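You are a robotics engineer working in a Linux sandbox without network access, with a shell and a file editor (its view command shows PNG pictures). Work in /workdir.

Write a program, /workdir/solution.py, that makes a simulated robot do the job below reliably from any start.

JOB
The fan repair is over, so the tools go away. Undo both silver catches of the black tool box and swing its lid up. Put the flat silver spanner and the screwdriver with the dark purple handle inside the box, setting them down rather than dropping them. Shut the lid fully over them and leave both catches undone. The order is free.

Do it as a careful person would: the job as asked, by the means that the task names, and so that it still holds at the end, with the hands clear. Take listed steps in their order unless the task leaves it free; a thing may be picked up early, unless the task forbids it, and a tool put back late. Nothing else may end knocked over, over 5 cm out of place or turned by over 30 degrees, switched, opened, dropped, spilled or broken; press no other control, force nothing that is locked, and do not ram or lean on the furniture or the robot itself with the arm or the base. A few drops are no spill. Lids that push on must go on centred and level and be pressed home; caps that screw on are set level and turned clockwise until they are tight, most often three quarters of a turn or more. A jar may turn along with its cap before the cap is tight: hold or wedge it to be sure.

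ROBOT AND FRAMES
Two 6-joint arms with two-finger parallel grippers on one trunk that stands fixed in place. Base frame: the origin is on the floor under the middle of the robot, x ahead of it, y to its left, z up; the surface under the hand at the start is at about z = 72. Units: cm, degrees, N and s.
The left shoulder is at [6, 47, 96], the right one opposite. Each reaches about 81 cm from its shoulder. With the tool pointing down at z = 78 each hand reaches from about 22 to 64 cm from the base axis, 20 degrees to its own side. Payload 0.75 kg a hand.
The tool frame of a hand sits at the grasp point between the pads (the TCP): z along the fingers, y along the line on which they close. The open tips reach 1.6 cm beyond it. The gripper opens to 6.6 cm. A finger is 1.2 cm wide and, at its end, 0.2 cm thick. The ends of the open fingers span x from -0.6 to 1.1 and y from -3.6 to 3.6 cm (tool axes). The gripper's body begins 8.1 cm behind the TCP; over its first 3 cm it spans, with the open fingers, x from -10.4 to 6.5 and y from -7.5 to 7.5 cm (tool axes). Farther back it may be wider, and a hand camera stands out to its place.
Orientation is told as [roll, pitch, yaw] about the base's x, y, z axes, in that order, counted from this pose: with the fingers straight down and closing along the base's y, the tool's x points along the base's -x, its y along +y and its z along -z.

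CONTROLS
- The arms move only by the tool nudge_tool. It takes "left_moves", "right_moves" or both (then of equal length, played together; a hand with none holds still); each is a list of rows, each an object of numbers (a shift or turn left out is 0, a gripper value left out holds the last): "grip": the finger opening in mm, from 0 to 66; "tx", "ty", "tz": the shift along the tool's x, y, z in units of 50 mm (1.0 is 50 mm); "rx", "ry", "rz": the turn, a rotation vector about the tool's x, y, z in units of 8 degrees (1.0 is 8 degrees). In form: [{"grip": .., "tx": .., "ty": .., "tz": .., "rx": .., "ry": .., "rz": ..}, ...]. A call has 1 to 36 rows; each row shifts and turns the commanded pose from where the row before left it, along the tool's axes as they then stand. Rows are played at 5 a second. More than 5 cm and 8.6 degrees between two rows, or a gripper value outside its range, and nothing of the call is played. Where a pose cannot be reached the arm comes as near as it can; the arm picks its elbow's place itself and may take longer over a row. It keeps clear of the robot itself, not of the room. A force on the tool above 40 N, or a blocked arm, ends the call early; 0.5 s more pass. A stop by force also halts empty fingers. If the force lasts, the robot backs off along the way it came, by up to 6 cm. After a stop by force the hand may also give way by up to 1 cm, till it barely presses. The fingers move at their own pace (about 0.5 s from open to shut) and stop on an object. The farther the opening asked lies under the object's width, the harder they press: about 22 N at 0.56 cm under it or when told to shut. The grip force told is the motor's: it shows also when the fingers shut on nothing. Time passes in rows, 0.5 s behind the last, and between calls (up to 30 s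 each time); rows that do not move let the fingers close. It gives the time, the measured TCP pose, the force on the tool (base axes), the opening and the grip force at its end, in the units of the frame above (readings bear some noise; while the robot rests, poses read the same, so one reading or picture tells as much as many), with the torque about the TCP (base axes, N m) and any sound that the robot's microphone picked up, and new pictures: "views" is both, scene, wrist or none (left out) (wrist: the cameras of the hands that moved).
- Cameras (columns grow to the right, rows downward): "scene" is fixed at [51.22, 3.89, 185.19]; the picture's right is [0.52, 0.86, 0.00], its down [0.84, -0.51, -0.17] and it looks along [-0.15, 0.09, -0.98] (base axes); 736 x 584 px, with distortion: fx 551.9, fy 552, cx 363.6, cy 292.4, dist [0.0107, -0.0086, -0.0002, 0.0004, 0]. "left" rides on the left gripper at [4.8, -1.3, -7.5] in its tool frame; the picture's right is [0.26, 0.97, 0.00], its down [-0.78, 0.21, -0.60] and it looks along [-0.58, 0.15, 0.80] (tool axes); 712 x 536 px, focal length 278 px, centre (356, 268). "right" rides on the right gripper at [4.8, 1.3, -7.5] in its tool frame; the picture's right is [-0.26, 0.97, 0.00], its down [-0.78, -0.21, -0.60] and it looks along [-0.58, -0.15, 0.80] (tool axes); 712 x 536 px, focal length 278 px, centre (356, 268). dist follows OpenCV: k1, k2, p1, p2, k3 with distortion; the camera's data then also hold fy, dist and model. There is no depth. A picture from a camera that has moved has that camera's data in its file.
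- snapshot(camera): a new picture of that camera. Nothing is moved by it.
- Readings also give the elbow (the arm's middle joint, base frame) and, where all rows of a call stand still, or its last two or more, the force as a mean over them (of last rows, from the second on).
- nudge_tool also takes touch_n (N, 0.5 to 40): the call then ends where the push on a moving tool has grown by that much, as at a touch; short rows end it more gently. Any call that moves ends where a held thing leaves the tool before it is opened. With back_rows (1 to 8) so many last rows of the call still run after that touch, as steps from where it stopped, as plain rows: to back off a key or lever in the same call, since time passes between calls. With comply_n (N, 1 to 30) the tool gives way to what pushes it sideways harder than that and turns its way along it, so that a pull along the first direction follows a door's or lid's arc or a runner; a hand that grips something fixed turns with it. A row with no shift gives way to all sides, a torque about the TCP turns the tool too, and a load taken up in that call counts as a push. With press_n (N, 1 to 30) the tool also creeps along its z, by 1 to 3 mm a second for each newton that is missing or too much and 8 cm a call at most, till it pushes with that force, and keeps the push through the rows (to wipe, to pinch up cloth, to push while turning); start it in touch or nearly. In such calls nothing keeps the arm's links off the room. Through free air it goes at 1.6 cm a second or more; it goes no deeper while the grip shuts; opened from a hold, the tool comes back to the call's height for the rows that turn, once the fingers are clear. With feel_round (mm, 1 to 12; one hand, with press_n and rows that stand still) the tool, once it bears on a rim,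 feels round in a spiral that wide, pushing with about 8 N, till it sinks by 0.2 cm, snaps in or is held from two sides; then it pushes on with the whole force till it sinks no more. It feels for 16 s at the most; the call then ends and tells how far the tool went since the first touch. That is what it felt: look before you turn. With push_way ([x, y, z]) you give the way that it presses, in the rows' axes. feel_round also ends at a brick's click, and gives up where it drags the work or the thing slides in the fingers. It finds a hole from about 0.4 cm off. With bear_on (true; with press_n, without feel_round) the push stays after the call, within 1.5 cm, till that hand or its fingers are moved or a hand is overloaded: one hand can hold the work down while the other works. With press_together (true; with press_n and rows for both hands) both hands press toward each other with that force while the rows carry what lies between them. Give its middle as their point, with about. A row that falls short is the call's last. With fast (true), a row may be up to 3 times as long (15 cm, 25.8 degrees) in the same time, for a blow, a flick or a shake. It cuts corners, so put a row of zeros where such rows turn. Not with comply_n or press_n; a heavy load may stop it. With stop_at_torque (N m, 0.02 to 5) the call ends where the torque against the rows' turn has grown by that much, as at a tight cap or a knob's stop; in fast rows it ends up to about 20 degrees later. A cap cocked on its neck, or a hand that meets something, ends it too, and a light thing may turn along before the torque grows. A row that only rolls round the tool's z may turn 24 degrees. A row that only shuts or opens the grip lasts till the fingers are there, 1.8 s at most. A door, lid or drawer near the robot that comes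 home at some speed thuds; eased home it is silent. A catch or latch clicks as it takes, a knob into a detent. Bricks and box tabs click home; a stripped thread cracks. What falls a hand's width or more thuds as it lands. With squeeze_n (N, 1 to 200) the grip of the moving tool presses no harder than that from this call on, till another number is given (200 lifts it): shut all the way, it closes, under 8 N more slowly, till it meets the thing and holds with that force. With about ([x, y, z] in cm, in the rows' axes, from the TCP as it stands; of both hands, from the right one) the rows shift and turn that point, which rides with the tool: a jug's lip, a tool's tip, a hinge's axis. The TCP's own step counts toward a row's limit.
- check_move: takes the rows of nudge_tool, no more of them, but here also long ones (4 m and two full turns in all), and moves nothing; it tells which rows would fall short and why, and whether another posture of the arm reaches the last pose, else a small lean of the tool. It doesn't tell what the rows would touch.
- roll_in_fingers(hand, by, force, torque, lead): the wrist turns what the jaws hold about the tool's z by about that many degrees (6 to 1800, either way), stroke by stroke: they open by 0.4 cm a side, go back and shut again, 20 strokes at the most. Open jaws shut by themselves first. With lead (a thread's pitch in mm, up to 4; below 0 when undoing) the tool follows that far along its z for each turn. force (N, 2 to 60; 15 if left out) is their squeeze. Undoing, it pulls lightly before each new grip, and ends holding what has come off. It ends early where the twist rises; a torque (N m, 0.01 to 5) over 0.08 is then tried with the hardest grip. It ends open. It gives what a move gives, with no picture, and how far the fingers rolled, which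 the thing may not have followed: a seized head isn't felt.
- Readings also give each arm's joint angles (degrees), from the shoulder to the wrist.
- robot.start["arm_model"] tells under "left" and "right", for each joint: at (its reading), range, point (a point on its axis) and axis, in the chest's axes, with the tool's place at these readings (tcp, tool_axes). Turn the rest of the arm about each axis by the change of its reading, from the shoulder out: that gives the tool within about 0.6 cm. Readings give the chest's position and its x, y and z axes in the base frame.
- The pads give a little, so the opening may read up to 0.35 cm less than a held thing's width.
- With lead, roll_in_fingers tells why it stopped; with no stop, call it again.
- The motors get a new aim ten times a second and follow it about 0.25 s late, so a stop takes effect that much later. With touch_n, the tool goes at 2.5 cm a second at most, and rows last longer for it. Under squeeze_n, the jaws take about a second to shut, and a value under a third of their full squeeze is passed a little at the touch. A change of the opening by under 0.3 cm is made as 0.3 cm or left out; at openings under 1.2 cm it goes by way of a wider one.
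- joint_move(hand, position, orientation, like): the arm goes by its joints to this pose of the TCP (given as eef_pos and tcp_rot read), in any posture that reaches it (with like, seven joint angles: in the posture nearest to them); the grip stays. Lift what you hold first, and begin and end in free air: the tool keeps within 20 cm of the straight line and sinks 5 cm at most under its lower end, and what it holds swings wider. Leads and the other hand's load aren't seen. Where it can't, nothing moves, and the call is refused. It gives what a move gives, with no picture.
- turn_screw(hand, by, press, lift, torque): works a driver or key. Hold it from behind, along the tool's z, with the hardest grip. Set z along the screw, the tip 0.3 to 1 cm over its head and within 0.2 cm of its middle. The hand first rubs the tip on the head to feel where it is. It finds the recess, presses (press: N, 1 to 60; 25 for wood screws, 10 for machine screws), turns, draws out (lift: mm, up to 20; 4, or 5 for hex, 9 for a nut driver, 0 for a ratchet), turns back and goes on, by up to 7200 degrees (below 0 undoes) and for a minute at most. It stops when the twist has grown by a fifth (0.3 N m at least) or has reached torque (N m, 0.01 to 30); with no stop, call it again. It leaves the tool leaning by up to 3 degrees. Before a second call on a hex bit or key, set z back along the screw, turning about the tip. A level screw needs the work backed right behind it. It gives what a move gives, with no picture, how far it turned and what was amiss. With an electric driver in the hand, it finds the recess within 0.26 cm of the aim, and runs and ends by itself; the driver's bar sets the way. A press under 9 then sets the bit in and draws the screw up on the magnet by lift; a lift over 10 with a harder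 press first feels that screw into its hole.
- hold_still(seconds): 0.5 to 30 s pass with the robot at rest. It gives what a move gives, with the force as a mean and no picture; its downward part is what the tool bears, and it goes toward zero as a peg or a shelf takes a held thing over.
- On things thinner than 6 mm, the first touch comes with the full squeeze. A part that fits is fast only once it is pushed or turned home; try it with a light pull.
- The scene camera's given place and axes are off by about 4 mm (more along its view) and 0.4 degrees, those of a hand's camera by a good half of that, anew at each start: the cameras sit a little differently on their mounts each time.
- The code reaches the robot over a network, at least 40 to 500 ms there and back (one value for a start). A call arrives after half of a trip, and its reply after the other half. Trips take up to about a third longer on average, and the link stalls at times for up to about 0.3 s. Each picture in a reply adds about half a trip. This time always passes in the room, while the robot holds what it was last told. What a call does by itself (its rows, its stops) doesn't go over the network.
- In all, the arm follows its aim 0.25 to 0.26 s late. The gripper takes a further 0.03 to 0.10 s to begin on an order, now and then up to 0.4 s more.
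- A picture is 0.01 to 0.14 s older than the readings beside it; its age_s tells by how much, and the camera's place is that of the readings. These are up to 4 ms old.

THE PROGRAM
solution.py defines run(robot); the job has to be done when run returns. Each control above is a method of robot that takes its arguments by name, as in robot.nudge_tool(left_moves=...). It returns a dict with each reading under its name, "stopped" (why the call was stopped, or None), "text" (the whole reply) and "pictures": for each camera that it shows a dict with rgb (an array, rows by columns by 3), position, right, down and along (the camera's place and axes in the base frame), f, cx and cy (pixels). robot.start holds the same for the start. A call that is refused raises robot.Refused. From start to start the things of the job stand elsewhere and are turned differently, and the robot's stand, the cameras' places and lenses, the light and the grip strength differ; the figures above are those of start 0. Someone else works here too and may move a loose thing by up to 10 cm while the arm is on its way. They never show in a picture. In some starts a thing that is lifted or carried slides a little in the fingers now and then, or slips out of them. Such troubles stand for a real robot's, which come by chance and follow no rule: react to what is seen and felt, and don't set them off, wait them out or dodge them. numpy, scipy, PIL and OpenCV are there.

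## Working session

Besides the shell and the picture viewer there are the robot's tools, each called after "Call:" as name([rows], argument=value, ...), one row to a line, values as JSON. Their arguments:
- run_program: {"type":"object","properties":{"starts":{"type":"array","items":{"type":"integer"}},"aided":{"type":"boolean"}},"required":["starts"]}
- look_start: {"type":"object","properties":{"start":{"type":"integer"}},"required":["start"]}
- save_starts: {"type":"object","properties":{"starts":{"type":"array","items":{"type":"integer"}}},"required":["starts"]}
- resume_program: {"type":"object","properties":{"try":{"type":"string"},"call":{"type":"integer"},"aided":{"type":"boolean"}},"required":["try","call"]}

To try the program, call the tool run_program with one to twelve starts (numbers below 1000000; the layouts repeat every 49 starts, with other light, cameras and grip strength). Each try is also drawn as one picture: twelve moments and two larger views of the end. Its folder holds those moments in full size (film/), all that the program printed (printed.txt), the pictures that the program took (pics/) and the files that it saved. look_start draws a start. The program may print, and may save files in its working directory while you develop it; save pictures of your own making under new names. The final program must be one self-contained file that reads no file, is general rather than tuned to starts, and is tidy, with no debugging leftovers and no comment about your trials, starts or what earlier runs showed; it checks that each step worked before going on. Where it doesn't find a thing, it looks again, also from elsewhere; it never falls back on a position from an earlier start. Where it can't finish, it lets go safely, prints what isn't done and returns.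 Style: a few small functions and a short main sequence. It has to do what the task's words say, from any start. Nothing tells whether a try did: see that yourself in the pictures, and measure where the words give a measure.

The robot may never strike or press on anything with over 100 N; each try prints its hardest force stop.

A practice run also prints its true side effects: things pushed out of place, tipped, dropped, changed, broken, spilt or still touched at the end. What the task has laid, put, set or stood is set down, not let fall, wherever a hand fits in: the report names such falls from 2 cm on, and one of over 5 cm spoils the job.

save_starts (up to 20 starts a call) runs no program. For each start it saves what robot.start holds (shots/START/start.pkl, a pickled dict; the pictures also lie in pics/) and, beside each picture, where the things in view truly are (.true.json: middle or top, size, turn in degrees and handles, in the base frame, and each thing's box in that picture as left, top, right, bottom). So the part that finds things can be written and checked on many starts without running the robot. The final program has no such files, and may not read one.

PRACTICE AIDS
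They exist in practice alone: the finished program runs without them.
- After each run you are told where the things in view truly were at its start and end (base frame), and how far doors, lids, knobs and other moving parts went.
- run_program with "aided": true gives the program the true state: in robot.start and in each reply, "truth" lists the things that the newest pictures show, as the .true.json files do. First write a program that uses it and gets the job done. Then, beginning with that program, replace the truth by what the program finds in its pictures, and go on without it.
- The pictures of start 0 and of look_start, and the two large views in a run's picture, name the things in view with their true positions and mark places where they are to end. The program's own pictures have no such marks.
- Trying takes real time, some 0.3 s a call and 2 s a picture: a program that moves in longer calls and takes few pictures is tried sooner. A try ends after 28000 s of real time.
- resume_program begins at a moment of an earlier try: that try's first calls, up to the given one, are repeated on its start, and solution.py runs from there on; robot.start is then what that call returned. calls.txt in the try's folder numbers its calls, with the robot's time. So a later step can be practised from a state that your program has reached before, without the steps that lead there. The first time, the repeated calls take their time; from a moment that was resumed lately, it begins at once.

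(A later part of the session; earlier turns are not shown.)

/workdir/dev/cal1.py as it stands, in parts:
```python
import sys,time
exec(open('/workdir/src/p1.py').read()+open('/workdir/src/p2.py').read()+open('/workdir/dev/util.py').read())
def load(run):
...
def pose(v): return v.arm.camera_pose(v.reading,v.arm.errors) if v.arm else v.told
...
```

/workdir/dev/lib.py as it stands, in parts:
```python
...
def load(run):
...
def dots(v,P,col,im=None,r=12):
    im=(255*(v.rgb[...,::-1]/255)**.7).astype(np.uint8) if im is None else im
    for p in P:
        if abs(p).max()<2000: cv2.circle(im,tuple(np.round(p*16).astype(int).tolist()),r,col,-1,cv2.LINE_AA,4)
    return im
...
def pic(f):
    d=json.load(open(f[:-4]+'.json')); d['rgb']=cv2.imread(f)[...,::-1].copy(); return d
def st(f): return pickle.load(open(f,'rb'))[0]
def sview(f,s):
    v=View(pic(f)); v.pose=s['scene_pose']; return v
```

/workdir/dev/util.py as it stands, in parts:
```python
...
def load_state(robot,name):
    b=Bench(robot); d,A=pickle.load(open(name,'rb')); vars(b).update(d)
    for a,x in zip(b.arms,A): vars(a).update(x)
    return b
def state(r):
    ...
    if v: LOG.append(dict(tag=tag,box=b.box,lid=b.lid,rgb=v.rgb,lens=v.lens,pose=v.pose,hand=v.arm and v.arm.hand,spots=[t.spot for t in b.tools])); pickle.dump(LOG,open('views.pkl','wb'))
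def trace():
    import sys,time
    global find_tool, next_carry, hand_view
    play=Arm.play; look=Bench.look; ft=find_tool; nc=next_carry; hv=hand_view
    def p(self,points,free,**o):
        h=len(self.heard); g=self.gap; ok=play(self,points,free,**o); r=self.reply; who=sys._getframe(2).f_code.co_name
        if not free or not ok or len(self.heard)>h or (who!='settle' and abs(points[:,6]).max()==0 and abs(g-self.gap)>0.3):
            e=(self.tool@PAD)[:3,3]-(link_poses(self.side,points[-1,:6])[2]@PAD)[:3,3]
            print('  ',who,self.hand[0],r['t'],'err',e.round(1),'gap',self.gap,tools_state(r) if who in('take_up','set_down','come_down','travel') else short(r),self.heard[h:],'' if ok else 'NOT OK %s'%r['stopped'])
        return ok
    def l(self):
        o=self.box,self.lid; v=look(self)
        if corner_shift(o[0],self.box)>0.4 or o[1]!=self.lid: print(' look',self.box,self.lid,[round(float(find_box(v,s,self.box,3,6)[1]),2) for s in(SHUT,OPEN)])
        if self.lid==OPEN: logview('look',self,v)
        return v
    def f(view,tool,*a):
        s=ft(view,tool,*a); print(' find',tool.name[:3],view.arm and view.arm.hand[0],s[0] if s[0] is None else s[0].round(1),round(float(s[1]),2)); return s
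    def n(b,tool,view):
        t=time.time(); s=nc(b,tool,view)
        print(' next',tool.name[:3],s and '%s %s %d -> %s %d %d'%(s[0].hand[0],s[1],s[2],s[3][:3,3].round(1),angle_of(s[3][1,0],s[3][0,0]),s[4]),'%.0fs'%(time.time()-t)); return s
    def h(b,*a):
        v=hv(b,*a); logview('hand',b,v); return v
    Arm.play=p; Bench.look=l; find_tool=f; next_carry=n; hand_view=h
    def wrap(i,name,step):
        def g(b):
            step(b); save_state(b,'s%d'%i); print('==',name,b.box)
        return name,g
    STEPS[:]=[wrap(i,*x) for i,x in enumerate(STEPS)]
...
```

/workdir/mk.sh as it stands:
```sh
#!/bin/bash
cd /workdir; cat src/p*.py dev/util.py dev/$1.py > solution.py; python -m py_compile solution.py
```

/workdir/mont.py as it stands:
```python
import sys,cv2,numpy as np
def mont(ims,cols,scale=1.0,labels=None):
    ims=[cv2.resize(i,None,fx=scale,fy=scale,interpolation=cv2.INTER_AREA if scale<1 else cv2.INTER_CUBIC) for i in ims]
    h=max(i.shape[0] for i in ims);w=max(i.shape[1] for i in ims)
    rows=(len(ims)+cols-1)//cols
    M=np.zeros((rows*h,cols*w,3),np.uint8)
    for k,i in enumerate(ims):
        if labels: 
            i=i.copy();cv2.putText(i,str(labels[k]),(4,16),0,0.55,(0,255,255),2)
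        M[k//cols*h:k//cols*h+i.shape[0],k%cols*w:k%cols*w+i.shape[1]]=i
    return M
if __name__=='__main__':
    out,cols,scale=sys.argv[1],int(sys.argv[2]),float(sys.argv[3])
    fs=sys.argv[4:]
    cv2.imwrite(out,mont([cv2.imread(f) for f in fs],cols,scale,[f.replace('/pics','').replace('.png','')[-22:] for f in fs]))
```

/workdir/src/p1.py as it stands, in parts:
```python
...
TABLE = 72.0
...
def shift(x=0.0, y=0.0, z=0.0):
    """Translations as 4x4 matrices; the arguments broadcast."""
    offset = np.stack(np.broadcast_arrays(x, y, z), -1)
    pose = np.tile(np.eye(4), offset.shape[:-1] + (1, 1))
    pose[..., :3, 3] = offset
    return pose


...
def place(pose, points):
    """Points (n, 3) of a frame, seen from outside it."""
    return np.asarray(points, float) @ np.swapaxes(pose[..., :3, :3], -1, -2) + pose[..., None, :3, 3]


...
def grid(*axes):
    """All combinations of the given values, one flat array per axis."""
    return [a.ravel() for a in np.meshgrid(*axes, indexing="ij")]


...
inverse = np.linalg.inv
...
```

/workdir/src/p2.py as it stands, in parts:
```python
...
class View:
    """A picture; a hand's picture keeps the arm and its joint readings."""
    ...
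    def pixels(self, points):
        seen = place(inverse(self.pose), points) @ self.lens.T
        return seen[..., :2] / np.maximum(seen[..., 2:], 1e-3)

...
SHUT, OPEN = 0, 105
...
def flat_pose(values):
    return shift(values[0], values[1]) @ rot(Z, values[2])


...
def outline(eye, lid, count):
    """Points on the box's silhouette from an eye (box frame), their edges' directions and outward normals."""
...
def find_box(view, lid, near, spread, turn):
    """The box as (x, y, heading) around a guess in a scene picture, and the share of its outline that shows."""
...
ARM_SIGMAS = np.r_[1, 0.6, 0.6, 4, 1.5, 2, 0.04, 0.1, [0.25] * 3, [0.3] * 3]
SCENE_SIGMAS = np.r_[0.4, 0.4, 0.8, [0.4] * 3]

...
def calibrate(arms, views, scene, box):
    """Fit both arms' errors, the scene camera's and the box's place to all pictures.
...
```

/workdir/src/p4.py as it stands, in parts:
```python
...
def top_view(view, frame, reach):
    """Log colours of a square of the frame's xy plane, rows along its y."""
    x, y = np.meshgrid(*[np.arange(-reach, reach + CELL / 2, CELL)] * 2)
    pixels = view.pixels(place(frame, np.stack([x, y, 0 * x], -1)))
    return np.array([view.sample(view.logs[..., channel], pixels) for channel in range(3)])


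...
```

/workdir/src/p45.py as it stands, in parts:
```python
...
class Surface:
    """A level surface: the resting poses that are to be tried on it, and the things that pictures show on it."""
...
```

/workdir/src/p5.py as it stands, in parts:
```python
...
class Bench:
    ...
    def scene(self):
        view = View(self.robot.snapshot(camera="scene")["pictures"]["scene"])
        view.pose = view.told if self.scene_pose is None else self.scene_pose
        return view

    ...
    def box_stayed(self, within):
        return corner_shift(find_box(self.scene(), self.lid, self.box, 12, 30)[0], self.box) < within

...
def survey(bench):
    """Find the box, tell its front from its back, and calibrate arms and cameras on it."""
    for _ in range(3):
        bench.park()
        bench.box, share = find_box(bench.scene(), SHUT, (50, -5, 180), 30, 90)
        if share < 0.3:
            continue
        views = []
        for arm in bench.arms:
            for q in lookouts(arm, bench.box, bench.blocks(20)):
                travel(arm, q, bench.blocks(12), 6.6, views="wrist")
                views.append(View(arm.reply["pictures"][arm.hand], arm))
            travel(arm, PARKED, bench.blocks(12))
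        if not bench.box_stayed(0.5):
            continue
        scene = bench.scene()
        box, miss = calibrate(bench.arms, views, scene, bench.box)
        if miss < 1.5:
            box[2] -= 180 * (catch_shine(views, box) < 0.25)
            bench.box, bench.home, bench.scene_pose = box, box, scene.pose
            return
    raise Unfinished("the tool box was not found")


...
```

Call:
run_program(starts=[2,3,5,12], aided=true)

```text
start 2: the program ran to its end; ended at 324 s after 81 calls; force stops 0; side effects: none; picture: runs/025_start2/film.png
truly, at the start (base frame, cm): left tool box catch middle [34.6, 6.2, 84.3], turned to 0.0 degrees (shut 0.0, open 100.0); right tool box catch middle [34.6, -16.2, 84.3], turned to 0.0 degrees (shut 0.0, open 100.0); tool box lid middle [45.8, -5.0, 88.7], turned to -0.0 degrees (shut 0.0, open 105.0); spanner middle [29.5, 29.8, 72.4], turned 149.0 degrees; tool box middle [45.9, -5.0, 78.1], turned -90.0 degrees; cross-head screwdriver middle [31.7, 2.9, 73.5], turned -89.0 degrees
truly, at the end (base frame, cm): left tool box catch middle [34.6, 6.2, 84.3], turned to 0.0 degrees (shut 0.0, open 100.0); right tool box catch middle [34.6, -16.2, 84.3], turned to 0.0 degrees (shut 0.0, open 100.0); tool box lid middle [45.8, -5.0, 88.7], turned to -0.0 degrees (shut 0.0, open 105.0); spanner middle [29.5, 29.8, 72.4], turned 149.0 degrees; tool box middle [45.9, -5.0, 78.1], turned -90.0 degrees; cross-head screwdriver middle [31.7, 2.9, 73.5], turned -89.0 degrees
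truly, parts that move: left tool box catch turns from 0 (shut) to 100 (open) degrees: 0 at the start, 0 to 0 on the way, 0 at the end; right tool box catch turns from 0 (shut) to 100 (open) degrees: 0 at the start, 0 to 0 on the way, 0 at the end; tool box lid turns from 0 (shut) to 105 (open) degrees: -0 at the start, -0 to -0 on the way, -0 at the end
Stopped: the tool box was not found. Not done: find the box, find the tools, clear the tools out of the way, undo the catches, open, put the tools in, shut the lid.
   withdraw l 320.7 err [-0.2 -0.   0.5] gap 6.59 l 0.0 r 0.0 lid -0.0 box [45.9, -5.0, 78.1] -90.0 t0  
   withdraw r 323.0 err [ 0.  -0.   0.1] gap 6.59 l 0.0 r 0.0 lid -0.0 box [45.9, -5.0, 78.1] -90.0 t0

start 3: the program crashed; ended at 113 s after 29 calls; force stops 0; side effects: none; picture: runs/025_start3/film.png
truly, at the start (base frame, cm): left tool box catch middle [34.6, 4.1, 84.3], turned to 0.0 degrees (shut 0.0, open 100.0); right tool box catch middle [34.0, -18.3, 84.3], turned to 0.0 degrees (shut 0.0, open 100.0); tool box lid middle [45.5, -7.4, 88.7], turned to -0.0 degrees (shut 0.0, open 105.0); spanner middle [30.4, 31.4, 72.4], turned -147.0 degrees; tool box middle [45.6, -7.4, 78.1], turned -92.0 degrees; cross-head screwdriver middle [25.9, 4.2, 73.5], turned 72.0 degrees
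truly, at the end (base frame, cm): left tool box catch middle [34.6, 4.1, 84.3], turned to 0.0 degrees (shut 0.0, open 100.0); right tool box catch middle [34.0, -18.3, 84.3], turned to 0.0 degrees (shut 0.0, open 100.0); tool box lid middle [45.5, -7.4, 88.7], turned to -0.0 degrees (shut 0.0, open 105.0); spanner middle [30.4, 31.4, 72.4], turned -147.0 degrees; tool box middle [45.6, -7.4, 78.1], turned -92.0 degrees; cross-head screwdriver middle [25.9, 4.2, 73.5], turned 72.0 degrees
truly, parts that move: left tool box catch turns from 0 (shut) to 100 (open) degrees: 0 at the start, 0 to 0 on the way, 0 at the end; right tool box catch turns from 0 (shut) to 100 (open) degrees: 0 at the start, 0 to 0 on the way, 0 at the end; tool box lid turns from 0 (shut) to 105 (open) degrees: -0 at the start, -0 to -0 on the way, -0 at the end
Traceback (most recent call last):
  File "solution.py", line 1212, in run
    STEPS[4]=('open',open_lid2); trace(); _run(robot)
                                          ~~~~^^^^^^^
  File "solution.py", line 1130, in run
    step(bench)
    ~~~~^^^^^^^
  File "solution.py", line 1193, in g
    step(b); save_state(b,'s%d'%i); print('==',name,b.box)
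             ~~~~~~~~~~^^^^^^^^^^^
  File "solution.py", line 1145, in save_state
    pickle.dump(({k:v for k,v in vars(b).items() if k not in('robot','arms')},[{k:({kk:vv for kk,vv in v.items() if kk not in('pictures','truth')} if k=='reply' else v) for k,v in vars(a).items() if k!='robot'} for a in b.arms]),open(name+'.pkl','wb'))
    ~~~~~~~~~~~^^^^^^^^^^^^^^^^^^^^^^^^^^^^^^^^^^^^^^^^^^^^^^^^^^^^^^^^^^^^^^^^^^^^^^^^^^^^^^^^^^^^^^^^^^^^^^^^^^^^^^^^^^^^^^^^^^^^^^^^^^^^^^^^^^^^^^^^^^^^^^^^^^^^^^^^^^^^^^^^^^^^^^^^^^^^^^^^^^^^^^^^^^^^^^^^^^^^^^^^^^^^^^^^^^^^^^^^^^^^^^^^^^^^^^^^^^^^^
_pickle.PicklingError: Can't pickle <class '<run_path>.Tool'>: import of module '<run_path>' failed

start 5: the program crashed; ended at 114 s after 28 calls; force stops 0; side effects: none; picture: runs/025_start5/film.png
truly, at the start (base frame, cm): left tool box catch middle [38.5, 1.3, 84.3], turned to 0.0 degrees (shut 0.0, open 100.0); right tool box catch middle [40.0, -21.1, 84.3], turned to 0.0 degrees (shut 0.0, open 100.0); tool box lid middle [50.4, -9.1, 88.7], turned to -0.0 degrees (shut 0.0, open 105.0); spanner middle [38.6, 30.8, 72.4], turned -32.0 degrees; tool box middle [50.5, -9.1, 78.1], turned -86.0 degrees; cross-head screwdriver middle [30.0, 9.3, 73.5], turned -103.0 degrees
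truly, at the end (base frame, cm): left tool box catch middle [38.5, 1.3, 84.3], turned to 0.0 degrees (shut 0.0, open 100.0); right tool box catch middle [40.0, -21.1, 84.3], turned to 0.0 degrees (shut 0.0, open 100.0); tool box lid middle [50.4, -9.1, 88.7], turned to -0.0 degrees (shut 0.0, open 105.0); spanner middle [38.6, 30.8, 72.4], turned -32.0 degrees; tool box middle [50.5, -9.1, 78.1], turned -86.0 degrees; cross-head screwdriver middle [30.0, 9.3, 73.5], turned -103.0 degrees
truly, parts that move: left tool box catch turns from 0 (shut) to 100 (open) degrees: 0 at the start, 0 to 0 on the way, 0 at the end; right tool box catch turns from 0 (shut) to 100 (open) degrees: 0 at the start, 0 to 0 on the way, 0 at the end; tool box lid turns from 0 (shut) to 105 (open) degrees: -0 at the start, -0 to -0 on the way, -0 at the end; right table drawer slides from 0 (shut) to 300 (open) mm: 0 at the start, 0 to 0 on the way, 0 at the end
Traceback (most recent call last):
  File "solution.py", line 1212, in run
    STEPS[4]=('open',open_lid2); trace(); _run(robot)
                                          ~~~~^^^^^^^
  File "solution.py", line 1130, in run
    step(bench)
    ~~~~^^^^^^^
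  File "solution.py", line 1193, in g
    step(b); save_state(b,'s%d'%i); print('==',name,b.box)
             ~~~~~~~~~~^^^^^^^^^^^
  File "solution.py", line 1145, in save_state
    pickle.dump(({k:v for k,v in vars(b).items() if k not in('robot','arms')},[{k:({kk:vv for kk,vv in v.items() if kk not in('pictures','truth')} if k=='reply' else v) for k,v in vars(a).items() if k!='robot'} for a in b.arms]),open(name+'.pkl','wb'))
    ~~~~~~~~~~~^^^^^^^^^^^^^^^^^^^^^^^^^^^^^^^^^^^^^^^^^^^^^^^^^^^^^^^^^^^^^^^^^^^^^^^^^^^^^^^^^^^^^^^^^^^^^^^^^^^^^^^^^^^^^^^^^^^^^^^^^^^^^^^^^^^^^^^^^^^^^^^^^^^^^^^^^^^^^^^^^^^^^^^^^^^^^^^^^^^^^^^^^^^^^^^^^^^^^^^^^^^^^^^^^^^^^^^^^^^^^^^^^^^^^^^^^^^^^
_pickle.PicklingError: Can't pickle <class '<run_path>.Tool'>: import of module '<run_path>' failed

start 12: the program crashed; ended at 122 s after 29 calls; force stops 0; side effects: none; picture: runs/025_start12/film.png
truly, at the start (base frame, cm): left tool box catch middle [58.0, -15.2, 84.3], turned to 0.0 degrees (shut 0.0, open 100.0); right tool box catch middle [55.7, 7.1, 84.3], turned to 0.0 degrees (shut 0.0, open 100.0); tool box lid middle [45.7, -5.2, 88.7], turned to -0.0 degrees (shut 0.0, open 105.0); spanner middle [25.7, 26.4, 72.4], turned -95.0 degrees; tool box middle [45.6, -5.2, 78.1], turned 96.0 degrees; cross-head screwdriver middle [27.4, 3.9, 73.5], turned 107.0 degrees
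truly, at the end (base frame, cm): left tool box catch middle [58.0, -15.2, 84.3], turned to 0.0 degrees (shut 0.0, open 100.0); right tool box catch middle [55.7, 7.1, 84.3], turned to 0.0 degrees (shut 0.0, open 100.0); tool box lid middle [45.7, -5.2, 88.7], turned to -0.0 degrees (shut 0.0, open 105.0); spanner middle [25.7, 26.4, 72.4], turned -95.0 degrees; tool box middle [45.6, -5.2, 78.1], turned 96.0 degrees; cross-head screwdriver middle [27.4, 3.9, 73.5], turned 107.0 degrees
truly, parts that move: left tool box catch turns from 0 (shut) to 100 (open) degrees: 0 at the start, 0 to 0 on the way, 0 at the end; right tool box catch turns from 0 (shut) to 100 (open) degrees: 0 at the start, 0 to 0 on the way, 0 at the end; tool box lid turns from 0 (shut) to 105 (open) degrees: -0 at the start, -0 to -0 on the way, -0 at the end
Traceback (most recent call last):
  File "solution.py", line 1212, in run
    STEPS[4]=('open',open_lid2); trace(); _run(robot)
                                          ~~~~^^^^^^^
  File "solution.py", line 1130, in run
    step(bench)
    ~~~~^^^^^^^
  File "solution.py", line 1193, in g
    step(b); save_state(b,'s%d'%i); print('==',name,b.box)
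             ~~~~~~~~~~^^^^^^^^^^^
  File "solution.py", line 1145, in save_state
    pickle.dump(({k:v for k,v in vars(b).items() if k not in('robot','arms')},[{k:({kk:vv for kk,vv in v.items() if kk not in('pictures','truth')} if k=='reply' else v) for k,v in vars(a).items() if k!='robot'} for a in b.arms]),open(name+'.pkl','wb'))
    ~~~~~~~~~~~^^^^^^^^^^^^^^^^^^^^^^^^^^^^^^^^^^^^^^^^^^^^^^^^^^^^^^^^^^^^^^^^^^^^^^^^^^^^^^^^^^^^^^^^^^^^^^^^^^^^^^^^^^^^^^^^^^^^^^^^^^^^^^^^^^^^^^^^^^^^^^^^^^^^^^^^^^^^^^^^^^^^^^^^^^^^^^^^^^^^^^^^^^^^^^^^^^^^^^^^^^^^^^^^^^^^^^^^^^^^^^^^^^^^^^^^^^^^^
_pickle.PicklingError: Can't pickle <class '<run_path>.Tool'>: import of module '<run_path>' failed
```

```bash
cd /workdir && ls runs/025_start2/pics/*scene.png; head -c 600 runs/025_start2/calls.txt; cat > dev/t27.py <<'EOF'
exec(open('/workdir/dev/lib.py').read())
b=None
for f in sorted(glob.glob(sys.argv[1]+'/pics/*scene.png')):
    v=View(pic(f)); a=find_box(v,SHUT,(50,-5,180),30,90); print(f[-13:],a, None if b is None else find_box(v,SHUT,b,12,30)); b=a[0]
EOF
python dev/t27.py runs/025_start2
```

```text
runs/025_start2/pics/000_scene.png
runs/025_start2/pics/004_scene.png
runs/025_start2/pics/041_scene.png
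runs/025_start2/pics/042_scene.png
runs/025_start2/pics/076_scene.png
runs/025_start2/pics/077_scene.png
runs/025_start2/pics/107_scene.png
1 4.8 s nudge_tool
2 9.0 s nudge_tool
3 9.1 s snapshot
4 14.6 s nudge_tool
5 18.4 s nudge_tool
6 22.1 s nudge_tool
7 25.7 s nudge_tool
8 29.2 s nudge_tool
9 36.3 s nudge_tool
10 40.1 s nudge_tool
11 42.8 s nudge_tool
12 48.5 s nudge_tool
13 51.9 s nudge_tool
14 59.0 s nudge_tool
15 62.0 s nudge_tool
16 65.0 s nudge_tool
17 69.5 s nudge_tool
18 73.9 s nudge_tool
19 76.8 s nudge_tool
20 80.2 s nudge_tool
21 83.8 s nudge_tool
22 90.1 s nudge_tool
23 97.5 s nudge_tool
24 98.9 s nudge_tool
25 101.7 s nudge_tool
26 108.8 s nudge_tool
27 108.8 s snapshot
28 109.1 s snapshot
29 114.5 s nudge_tool
30 1000_scene.png (array([ 46.46,  -5.91, 179.99]), np.float32(0.6367149)) None
004_scene.png (array([ 46.46,  -5.91, 179.96]), np.float32(0.7160036)) (array([ 46.45,  -6.81, 180.04]), np.float32(0.7468767))
041_scene.png (array([ 46.46,  -5.9 , 179.96]), np.float32(0.72384554)) (array([ 46.45,  -6.81, 180.05]), np.float32(0.74576026))
042_scene.png (array([ 46.46,  -5.9 , 179.98]), np.float32(0.7153489)) (array([ 46.45,  -6.81, 180.03]), np.float32(0.74616814))
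076_scene.png (array([ 46.46,  -5.9 , 179.94]), np.float32(0.7105434)) (array([ 46.46,  -6.8 , 180.03]), np.float32(0.74832875))
077_scene.png (array([ 46.46,  -5.9 , 179.97]), np.float32(0.7162468)) (array([ 46.46,  -6.81, 180.  ]), np.float32(0.7513698))
107_scene.png (array([ 46.46,  -5.91, 179.93]), np.float32(0.71629137)) (array([ 46.45,  -6.81, 180.05]), np.float32(0.74707246))
```

```bash
cd /workdir && cat > dev/t28.py <<'EOF'
exec(open('/workdir/dev/lib.py').read())
v=View(pic('runs/025_start2/pics/041_scene.png')); ims=[]
for b in ([46.46,-5.9,180],[46.45,-6.81,180]):
    B=flat_pose(b); P=outline(place(inverse(B),v.pose[None,:3,3])[0],SHUT,24)[0]; px=v.pixels(place(B,P)); lo=(px.min(0)-25).astype(int); hi=(px.max(0)+25).astype(int)
    im=cv2.resize(dots(v,[],0)[lo[1]:hi[1],lo[0]:hi[0]],None,fx=2.5,fy=2.5,interpolation=cv2.INTER_CUBIC)
    ims.append(dots(v,(px-lo+.5)*2.5-.5,(0,255,0),im,14))
cv2.imwrite('v/a.png',mont(ims,2))
EOF
python dev/t28.py
```

```text
(no output)
```

View /workdir/v/a.png

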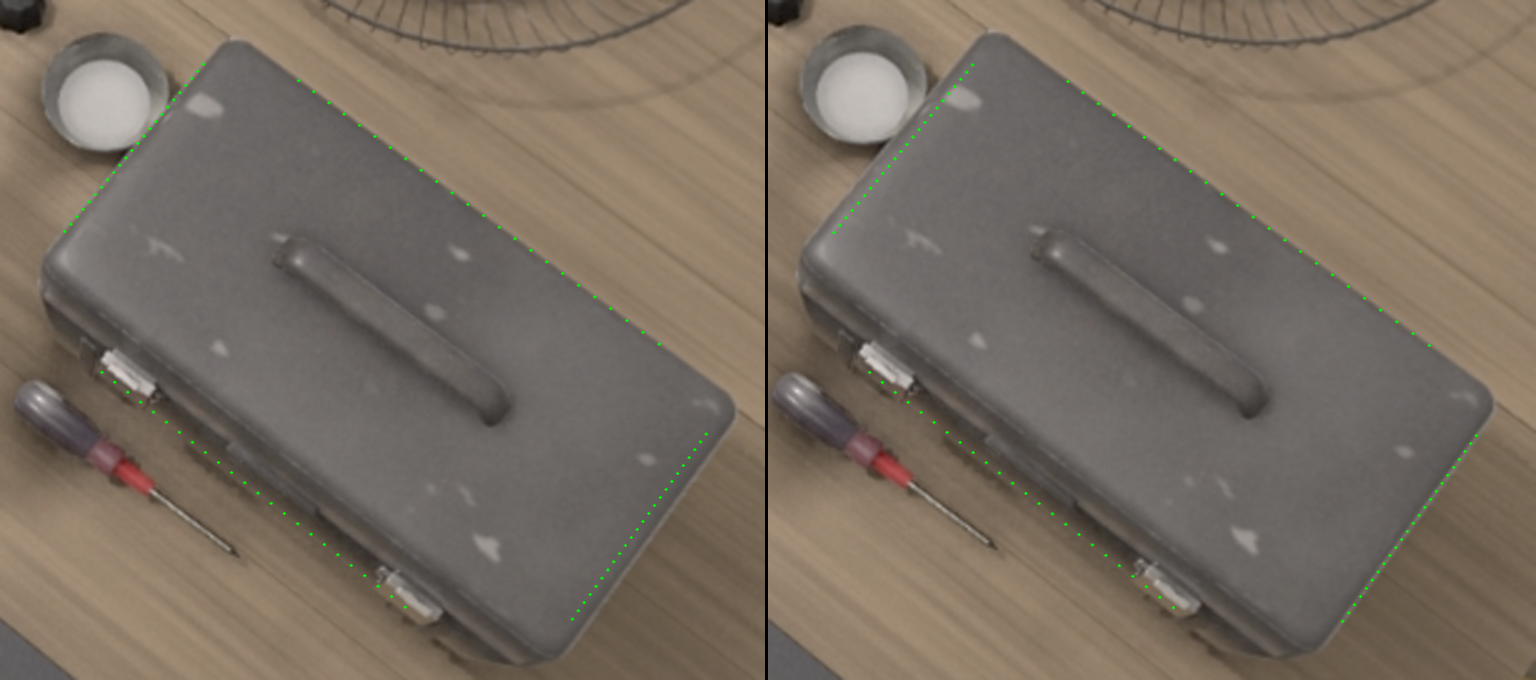

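```bash
cd /workdir && python - <<'EOF'
def sub(f,a,b):
    s=open(f).read(); assert s.count(a)==1,(f,a,s.count(a)); open(f,'w').write(s.replace(a,b))
sub('src/p5.py','bench.box_stayed(0.5)','bench.box_stayed(1.8)')
sub('src/p2.py','np.r_[0.4, 0.4, 0.8,','np.r_[0.4, 0.4, 1.2,')
sub('dev/util.py',"{k:v for k,v in vars(b).items() if k not in('robot','arms')}","{k:([t.spot for t in v] if k=='tools' else v) for k,v in vars(b).items() if k not in('robot','arms')}")
sub('dev/util.py',"d,A=pickle.load(open(name,'rb')); vars(b).update(d)","d,A=pickle.load(open(name,'rb'))\n    for t,s in zip(b.tools,d.pop('tools',[])): t.spot=s\n    vars(b).update(d)")
sub('dev/util.py',"def trace():\n","_print=print\ndef trace():\n    global print\n    out=open('trace.txt','w')\n    def print(*a):\n        _print(*a,file=out,flush=True)\n        if str(a[0])[:4] in('Stop','Both','The '): _print(*a)\n")
sub('dev/util.py',"    global find_tool, next_carry, hand_view\n","    global find_tool, next_carry, hand_view, calibrate\n    cal=calibrate\n    def calibrate(arms,views,*a):\n        r=cal(arms,views,*a); print('cal',len(views),r,[x.errors[:6].round(1) for x in arms]); return r\n")
EOF
./mk.sh e18
```

```text
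(no output)
```

Call:
run_program(starts=[2,3,5,12], aided=true)

```text
start 2: the program ran to its end; ended at 483 s after 158 calls; force stops 2, the hardest at 40 N; side effects: none; picture: runs/026_start2/film.png
truly, at the start (base frame, cm): left tool box catch middle [34.6, 6.2, 84.3], turned to 0.0 degrees (shut 0.0, open 100.0); right tool box catch middle [34.6, -16.2, 84.3], turned to 0.0 degrees (shut 0.0, open 100.0); tool box lid middle [45.8, -5.0, 88.7], turned to -0.0 degrees (shut 0.0, open 105.0); spanner middle [29.5, 29.8, 72.4], turned 149.0 degrees; tool box middle [45.9, -5.0, 78.1], turned -90.0 degrees; cross-head screwdriver middle [31.7, 2.9, 73.5], turned -89.0 degrees
truly, at the end (base frame, cm): left tool box catch middle [33.2, 4.1, 81.4], turned to 100.0 degrees (shut 0.0, open 100.0); right tool box catch middle [34.1, -18.3, 81.4], turned to 100.0 degrees (shut 0.0, open 100.0); tool box lid middle [63.7, -5.9, 93.8], turned to 105.0 degrees (shut 0.0, open 105.0); spanner middle [46.9, -5.7, 74.2], turned -87.0 degrees; tool box middle [46.2, -6.6, 78.1], turned -88.0 degrees; cross-head screwdriver middle [52.2, -0.6, 73.7], turned 79.0 degrees
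truly, parts that move: left tool box catch turns from 0 (shut) to 100 (open) degrees: 0 at the start, 0 to 100 on the way, 100 at the end; right tool box catch turns from 0 (shut) to 100 (open) degrees: 0 at the start, 0 to 100 on the way, 100 at the end; tool box lid turns from 0 (shut) to 105 (open) degrees: -0 at the start, -0 to 105 on the way, 105 at the end; rim ring clip turns from 0 (shut) to 80 (open) degrees: 80 at the start, 80 to 80 on the way, 80 at the end
Stopped: the tool box does not stay in its place. Not done: shut the lid.

start 3: the program ran to its end; ended at 344 s after 105 calls; force stops 0; side effects: none; picture: runs/026_start3/film.png
truly, at the start (base frame, cm): left tool box catch middle [34.6, 4.1, 84.3], turned to 0.0 degrees (shut 0.0, open 100.0); right tool box catch middle [34.0, -18.3, 84.3], turned to 0.0 degrees (shut 0.0, open 100.0); tool box lid middle [45.5, -7.4, 88.7], turned to -0.0 degrees (shut 0.0, open 105.0); spanner middle [30.4, 31.4, 72.4], turned -147.0 degrees; tool box middle [45.6, -7.4, 78.1], turned -92.0 degrees; cross-head screwdriver middle [25.9, 4.2, 73.5], turned 72.0 degrees
truly, at the end (base frame, cm): left tool box catch middle [32.6, 3.9, 81.4], turned to 100.0 degrees (shut 0.0, open 100.0); right tool box catch middle [32.1, -18.5, 81.4], turned to 100.0 degrees (shut 0.0, open 100.0); tool box lid middle [62.5, -8.0, 93.8], turned to 105.0 degrees (shut 0.0, open 105.0); spanner middle [28.0, -1.2, 72.4], turned 100.0 degrees; tool box middle [44.9, -7.6, 78.1], turned -91.0 degrees; cross-head screwdriver middle [50.6, -1.0, 73.7], turned 74.0 degrees
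truly, parts that move: left tool box catch turns from 0 (shut) to 100 (open) degrees: 0 at the start, 0 to 100 on the way, 100 at the end; right tool box catch turns from 0 (shut) to 100 (open) degrees: 0 at the start, 0 to 100 on the way, 100 at the end; tool box lid turns from 0 (shut) to 105 (open) degrees: -0 at the start, -0 to 105 on the way, 105 at the end; rim ring clip turns from 0 (shut) to 80 (open) degrees: 80 at the start, 80 to 80 on the way, 80 at the end
Stopped: the spanner is out of reach. Not done: put the tools in, shut the lid.

start 5: the program ran to its end; ended at 469 s after 130 calls; force stops 0; side effects: none; picture: runs/026_start5/film.png
truly, at the start (base frame, cm): left tool box catch middle [38.5, 1.3, 84.3], turned to 0.0 degrees (shut 0.0, open 100.0); right tool box catch middle [40.0, -21.1, 84.3], turned to 0.0 degrees (shut 0.0, open 100.0); tool box lid middle [50.4, -9.1, 88.7], turned to -0.0 degrees (shut 0.0, open 105.0); spanner middle [38.6, 30.8, 72.4], turned -32.0 degrees; tool box middle [50.5, -9.1, 78.1], turned -86.0 degrees; cross-head screwdriver middle [30.0, 9.3, 73.5], turned -103.0 degrees
truly, at the end (base frame, cm): left tool box catch middle [37.3, 0.0, 81.4], turned to 100.0 degrees (shut 0.0, open 100.0); right tool box catch middle [38.9, -22.3, 81.4], turned to 100.0 degrees (shut 0.0, open 100.0); tool box lid middle [50.5, -10.3, 88.7], turned to -0.0 degrees (shut 0.0, open 105.0); spanner middle [51.0, -9.9, 74.4], turned 151.0 degrees; tool box middle [50.6, -10.3, 78.1], turned -86.0 degrees; cross-head screwdriver middle [53.0, -14.2, 73.7], turned -102.0 degrees
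truly, parts that move: left tool box catch turns from 0 (shut) to 100 (open) degrees: 0 at the start, 0 to 100 on the way, 100 at the end; right tool box catch turns from 0 (shut) to 100 (open) degrees: 0 at the start, 0 to 100 on the way, 100 at the end; tool box lid turns from 0 (shut) to 105 (open) degrees: -0 at the start, -0 to 105 on the way, -0 at the end; right table drawer slides from 0 (shut) to 300 (open) mm: 0 at the start, 0 to 0 on the way, 0 at the end; rim ring clip turns from 0 (shut) to 80 (open) degrees: 80 at the start, 80 to 80 on the way, 80 at the end
Both tools are in the box, the lid is shut and the catches are undone.

start 12: the program ran to its end; ended at 614 s after 164 calls; force stops 0; side effects: none; picture: runs/026_start12/film.png
truly, at the start (base frame, cm): left tool box catch middle [58.0, -15.2, 84.3], turned to 0.0 degrees (shut 0.0, open 100.0); right tool box catch middle [55.7, 7.1, 84.3], turned to 0.0 degrees (shut 0.0, open 100.0); tool box lid middle [45.7, -5.2, 88.7], turned to -0.0 degrees (shut 0.0, open 105.0); spanner middle [25.7, 26.4, 72.4], turned -95.0 degrees; tool box middle [45.6, -5.2, 78.1], turned 96.0 degrees; cross-head screwdriver middle [27.4, 3.9, 73.5], turned 107.0 degrees
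truly, at the end (base frame, cm): left tool box catch middle [59.6, -12.5, 81.4], turned to 100.0 degrees (shut 0.0, open 100.0); right tool box catch middle [54.1, 9.2, 81.4], turned to 100.0 degrees (shut 0.0, open 100.0); tool box lid middle [27.7, -9.2, 93.8], turned to 105.0 degrees (shut 0.0, open 105.0); spanner middle [25.7, 26.4, 72.4], turned -95.0 degrees; tool box middle [44.7, -4.8, 78.1], turned 104.0 degrees; cross-head screwdriver middle [42.3, 2.0, 73.7], turned 99.0 degrees
truly, parts that move: left tool box catch turns from 0 (shut) to 100 (open) degrees: 0 at the start, 0 to 100 on the way, 100 at the end; right tool box catch turns from 0 (shut) to 100 (open) degrees: 0 at the start, 0 to 100 on the way, 100 at the end; tool box lid turns from 0 (shut) to 105 (open) degrees: -0 at the start, -0 to 105 on the way, 105 at the end; right table drawer slides from 0 (shut) to 300 (open) mm: 0 at the start, 0 to 0 on the way, 0 at the end; rim ring clip turns from 0 (shut) to 80 (open) degrees: 80 at the start, 80 to 80 on the way, 80 at the end
Stopped: the spanner could not be carried. Not done: put the tools in, shut the lid.
```

```bash
cd /workdir; grep -v saved runs/026_start2/trace.txt | cut -c1-210
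```

```text
cal 20 (array([ 46.39,  -4.79, 180.28]), np.float64(0.5540982947939279)) [array([-1.6,  0.5, -1.3,  2.9,  1.9,  1.2]), array([ 0.6,  0.2, -0.6, -1.5, -0.9, -0.5])]
== find the box [ 46.39  -4.79 180.28]
 find scr None [ 32.3   3.3 273. ] 0.68
 find spa None [ 30.   29.9 150. ] 1.07
== find the tools [ 46.38  -4.8  180.18]
 find scr None [ 32.3   3.3 273. ] 0.68
 next scr l [0 0] 25 -> [50. 26. 72.] 119 10 9s
 find scr l [ 31.8   3.1 270. ] 0.98
   come_down l 142.6 err [-0.1  0.3  0.5] gap 4.28 ner [29.5, 29.8, 72.4] 149.0 t1 ver [31.5, 3.1, 73.3] -90.0 t30  NOT OK stopped in row 6 (left hand): the force on the tool passed its limit at 40 N (the readi
   take_up l 143.7 err [ 0.3 -0.3  0.7] gap 2.48 ner [29.5, 29.8, 72.4] 149.0 t1 ver [32.1, 2.5, 73.6] -90.0 t33  
   come_down l 166.1 err [ 0.5 -0.3  3.4] gap 2.48 ner [29.5, 29.8, 72.4] 149.0 t1 ver [50.1, 25.6, 75.1] 120.0 t50  NOT OK stopped in row 5 (left hand): the force on the tool passed its limit at 40 N (the read
   set_down l 168.0 err [ 0.3 -0.1  0.3] gap 4.28 ner [29.5, 29.8, 72.4] 149.0 t1 ver [50.5, 25.7, 75.1] 122.0 t30  
 find scr l [ 49.9  26.2 120. ] 0.62
 look [ 48.51  -5.97 176.9 ] 0 [0.75, 0.33]
 find scr None [ 51.8  25.7 126. ] 0.53
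 next scr None 2s
 find spa None [ 30.   29.9 150. ] 1.07
 next spa None 1s
== clear the tools out of the way [ 48.51  -5.97 176.92]
   undo_catch l 203.3 err [-0.2 -0.1  0. ] gap 0.0 l 100.0 r 0.0 lid -0.0 box [48.0, -6.2, 78.1] -93.0 t0 heard: click 
   undo_catch l 204.4 err [-0.3 -0.1  0.1] gap 0.0 l 100.0 r 0.0 lid -0.0 box [48.0, -6.2, 78.1] -93.0 t0  
   undo_catch r 228.0 err [-0.1  0.1  0.2] gap 0.0 l 100.0 lid -0.0 box [48.0, -6.2, 78.1] -93.0 t0 heard: click 
   undo_catch r 229.4 err [0.  0.2 0.3] gap 0.0 l 100.0 lid -0.0 box [48.0, -6.2, 78.1] -93.0 t0  
   slide_box l 249.8 err [0.2 0.1 0. ] gap 6.41 l 100.0 r 100.0 lid -0.0 box [46.5, -5.1, 78.1] -89.0 t0  
   slide_box l 254.4 err [ 0.1  0.2 -0.5] gap 6.41 l 100.0 r 100.0 lid -0.0 box [46.5, -5.1, 78.1] -89.0 t0  
 look [ 47.    -4.86 181.31] 0 [0.73, 0.31]
== undo the catches [ 47.    -4.86 181.31]
   swing_by_rim r 274.8 err [-0.3  0.1 -0.5] gap 6.59 l 100.0 r 100.0 lid 35.2 box [46.5, -5.1, 78.1] -89.0 t0  
   swing_by_rim r 282.1 err [-0.5  0.7 -0.2] gap 0.43 l 100.0 r 100.0 lid 86.3 box [45.7, -6.4, 78.1] -88.0 t0  
   swing_by_rim r 288.7 err [-0.  -0.3 -0. ] gap 4.07 l 100.0 r 100.0 lid 105.0 box [46.2, -6.6, 78.1] -88.0 t0  
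 look [ 46.63  -6.49 183.36] 105 [0.55, 0.89]
== open [ 46.63  -6.49 183.36]
 find scr None [ 51.8  25.7 126. ] 0.53
 next scr l [ 20 180] 0 -> [51.2 -1.7 72.4] 78 -30 4s
 find scr l [ 51.1  24.5 120. ] 0.9
   come_down l 344.9 err [ 0.4 -0.3  0.8] gap 4.28 ner [29.5, 29.8, 72.4] 149.0 t1 ver [50.5, 25.2, 75.1] 123.0 t30  
   take_up l 346.1 err [ 0.6 -0.4  0.7] gap 2.34 ner [29.5, 29.8, 72.4] 149.0 t1 ver [50.6, 25.2, 75.1] 121.0 t31  
   come_down l 364.6 err [ 0.  -0.2  0.3] gap 2.3 ner [29.5, 29.8, 72.4] 149.0 t1 ver [50.3, -0.1, 75.6] 76.0 t64  
   set_down l 366.6 err [ 0.4 -0.1  0.4] gap 4.21 ner [29.5, 29.8, 72.4] 149.0 t1 ver [52.2, -0.6, 73.7] 79.0 t30  
 find scr l [52.6 -1.2 81. ] 0.86
 look [ 47.65  -6.48 182.55] 105 [0.55, 0.89]
 find spa None [ 30.2  29.8 150. ] 1.08
 next spa l [-30 180] 0 -> [46.6 -5.  72.4] -87 0 4s
 find spa l [ 29.2  30.1 150. ] 0.69
   come_down l 394.0 err [-0.   0.1  0.2] gap 3.17 ner [29.5, 29.8, 72.4] 149.0 t1 ver [52.2, -0.6, 73.7] 79.0 t30  
   take_up l 395.1 err [0.1 0.2 0.2] gap 1.26 ner [29.6, 30.0, 72.4] 150.0 t1 ver [52.2, -0.6, 73.7] 79.0 t30  
   come_down l 413.5 err [ 0.6 -0.8  2. ] gap 1.22 ner [46.9, -5.6, 74.2] -87.0 t10 ver [52.2, -0.6, 73.7] 79.0 t30  
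   set_down l 415.4 err [ 0.  -0.1 -0.2] gap 3.24 ner [46.9, -5.7, 74.2] -87.0 t11 ver [52.2, -0.6, 73.7] 79.0 t30  
 find spa l [46.9 -5.5 96. ] 0.97
== put the tools in [ 47.65  -6.48 182.55]
 look [ 46.47  -6.52 182.7 ] 105 [0.59, 0.93]
 look [ 47.67  -6.48 182.54] 105 [0.55, 0.89]
 look [ 46.46  -6.52 182.68] 105 [0.59, 0.93]
 look [ 47.62  -6.48 182.58] 105 [0.56, 0.89]
Stopped: the tool box does not stay in its place. Not done: shut the lid.
   withdraw l 479.6 err [-0.4  0.  -0. ] gap 6.59 l 100.0 r 100.0 lid 105.0 box [46.2, -6.6, 78.1] -88.0 t0  
   withdraw r 481.9 err [-0.1 -0.1 -0. ] gap 4.1 l 100.0 r 100.0 lid 105.0 box [46.2, -6.6, 78.1] -88.0 t0  
```

```bash
cd /workdir && cat >> dev/lib.py <<'EOF'
class FakeArm:
    def __bool__(s): return True
def views_of(run):
    out=[]
    for d in pickle.load(open(f'/workdir/runs/{run}/views.pkl','rb')):
        v=View.__new__(View); v.rgb,v.lens,v.pose=d['rgb'],d['lens'],d['pose']; v.arm=FakeArm() if d['hand'] else None; v.d=d
        v.logs=np.log(cv2.GaussianBlur(v.rgb.astype(np.float32),(0,0),0.7)+4); v.warmth,v.light=v.logs[...,0]-v.logs[...,2],v.logs.mean(-1); out.append(v)
    return out
def overlay(v,b,lid,k=2):
    B=flat_pose(b); P=outline(place(inverse(B),v.pose[None,:3,3])[0],lid,24)[0]; px=v.pixels(place(B,P)); lo=np.maximum(px.min(0)-20,0).astype(int); hi=(px.max(0)+20).astype(int)
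    im=cv2.resize(dots(v,[],0)[lo[1]:hi[1],lo[0]:hi[0]],None,fx=k,fy=k,interpolation=cv2.INTER_CUBIC)
    return dots(v,(px-lo+.5)*k-.5,(0,255,0),im,12)
def topim(v,F,r):
    l=top_view(v,F,r); return (255*np.clip(np.exp(np.nan_to_num(l))/np.nanpercentile(np.exp(l),98),0,1)**.6).astype(np.uint8)[::-1].transpose(1,2,0).copy()
EOF
cat > dev/t28.py <<'EOF'
exec(open('/workdir/dev/lib.py').read())
V=views_of('026_start2'); v=[x for x in V if not x.arm][-1]
ims=[overlay(v,b,OPEN) for b in ([46.47,-6.52,182.7],[47.65,-6.48,182.55])]
s=st('runs/026_start2/s1.pkl'); f=sorted(glob.glob('runs/026_start2/pics/*scene.png'))[5]; v=sview(f,s)
b=bench_for=None
F=shift(40,0,TABLE); S=Surface(F,flat_pose(grid(np.arange(22,60,2),np.arange(-20,40,2),[0]))@shift(z=TABLE),[v],[])
im=topim(v,F,55); im[S.maps[0][1]==0]//=np.uint8([2,2,1]); im2=im.copy(); im2[S.maps[0][1]==0]=(0,0,255)
ims+=[cv2.resize(x[100:400,110:380][::-1],None,fx=2,fy=2) for x in(topim(v,F,55),im2)]
cv2.imwrite('v/a.png',mont(ims,2,0.9))
EOF
python dev/t28.py
```

```text
(no output)
```

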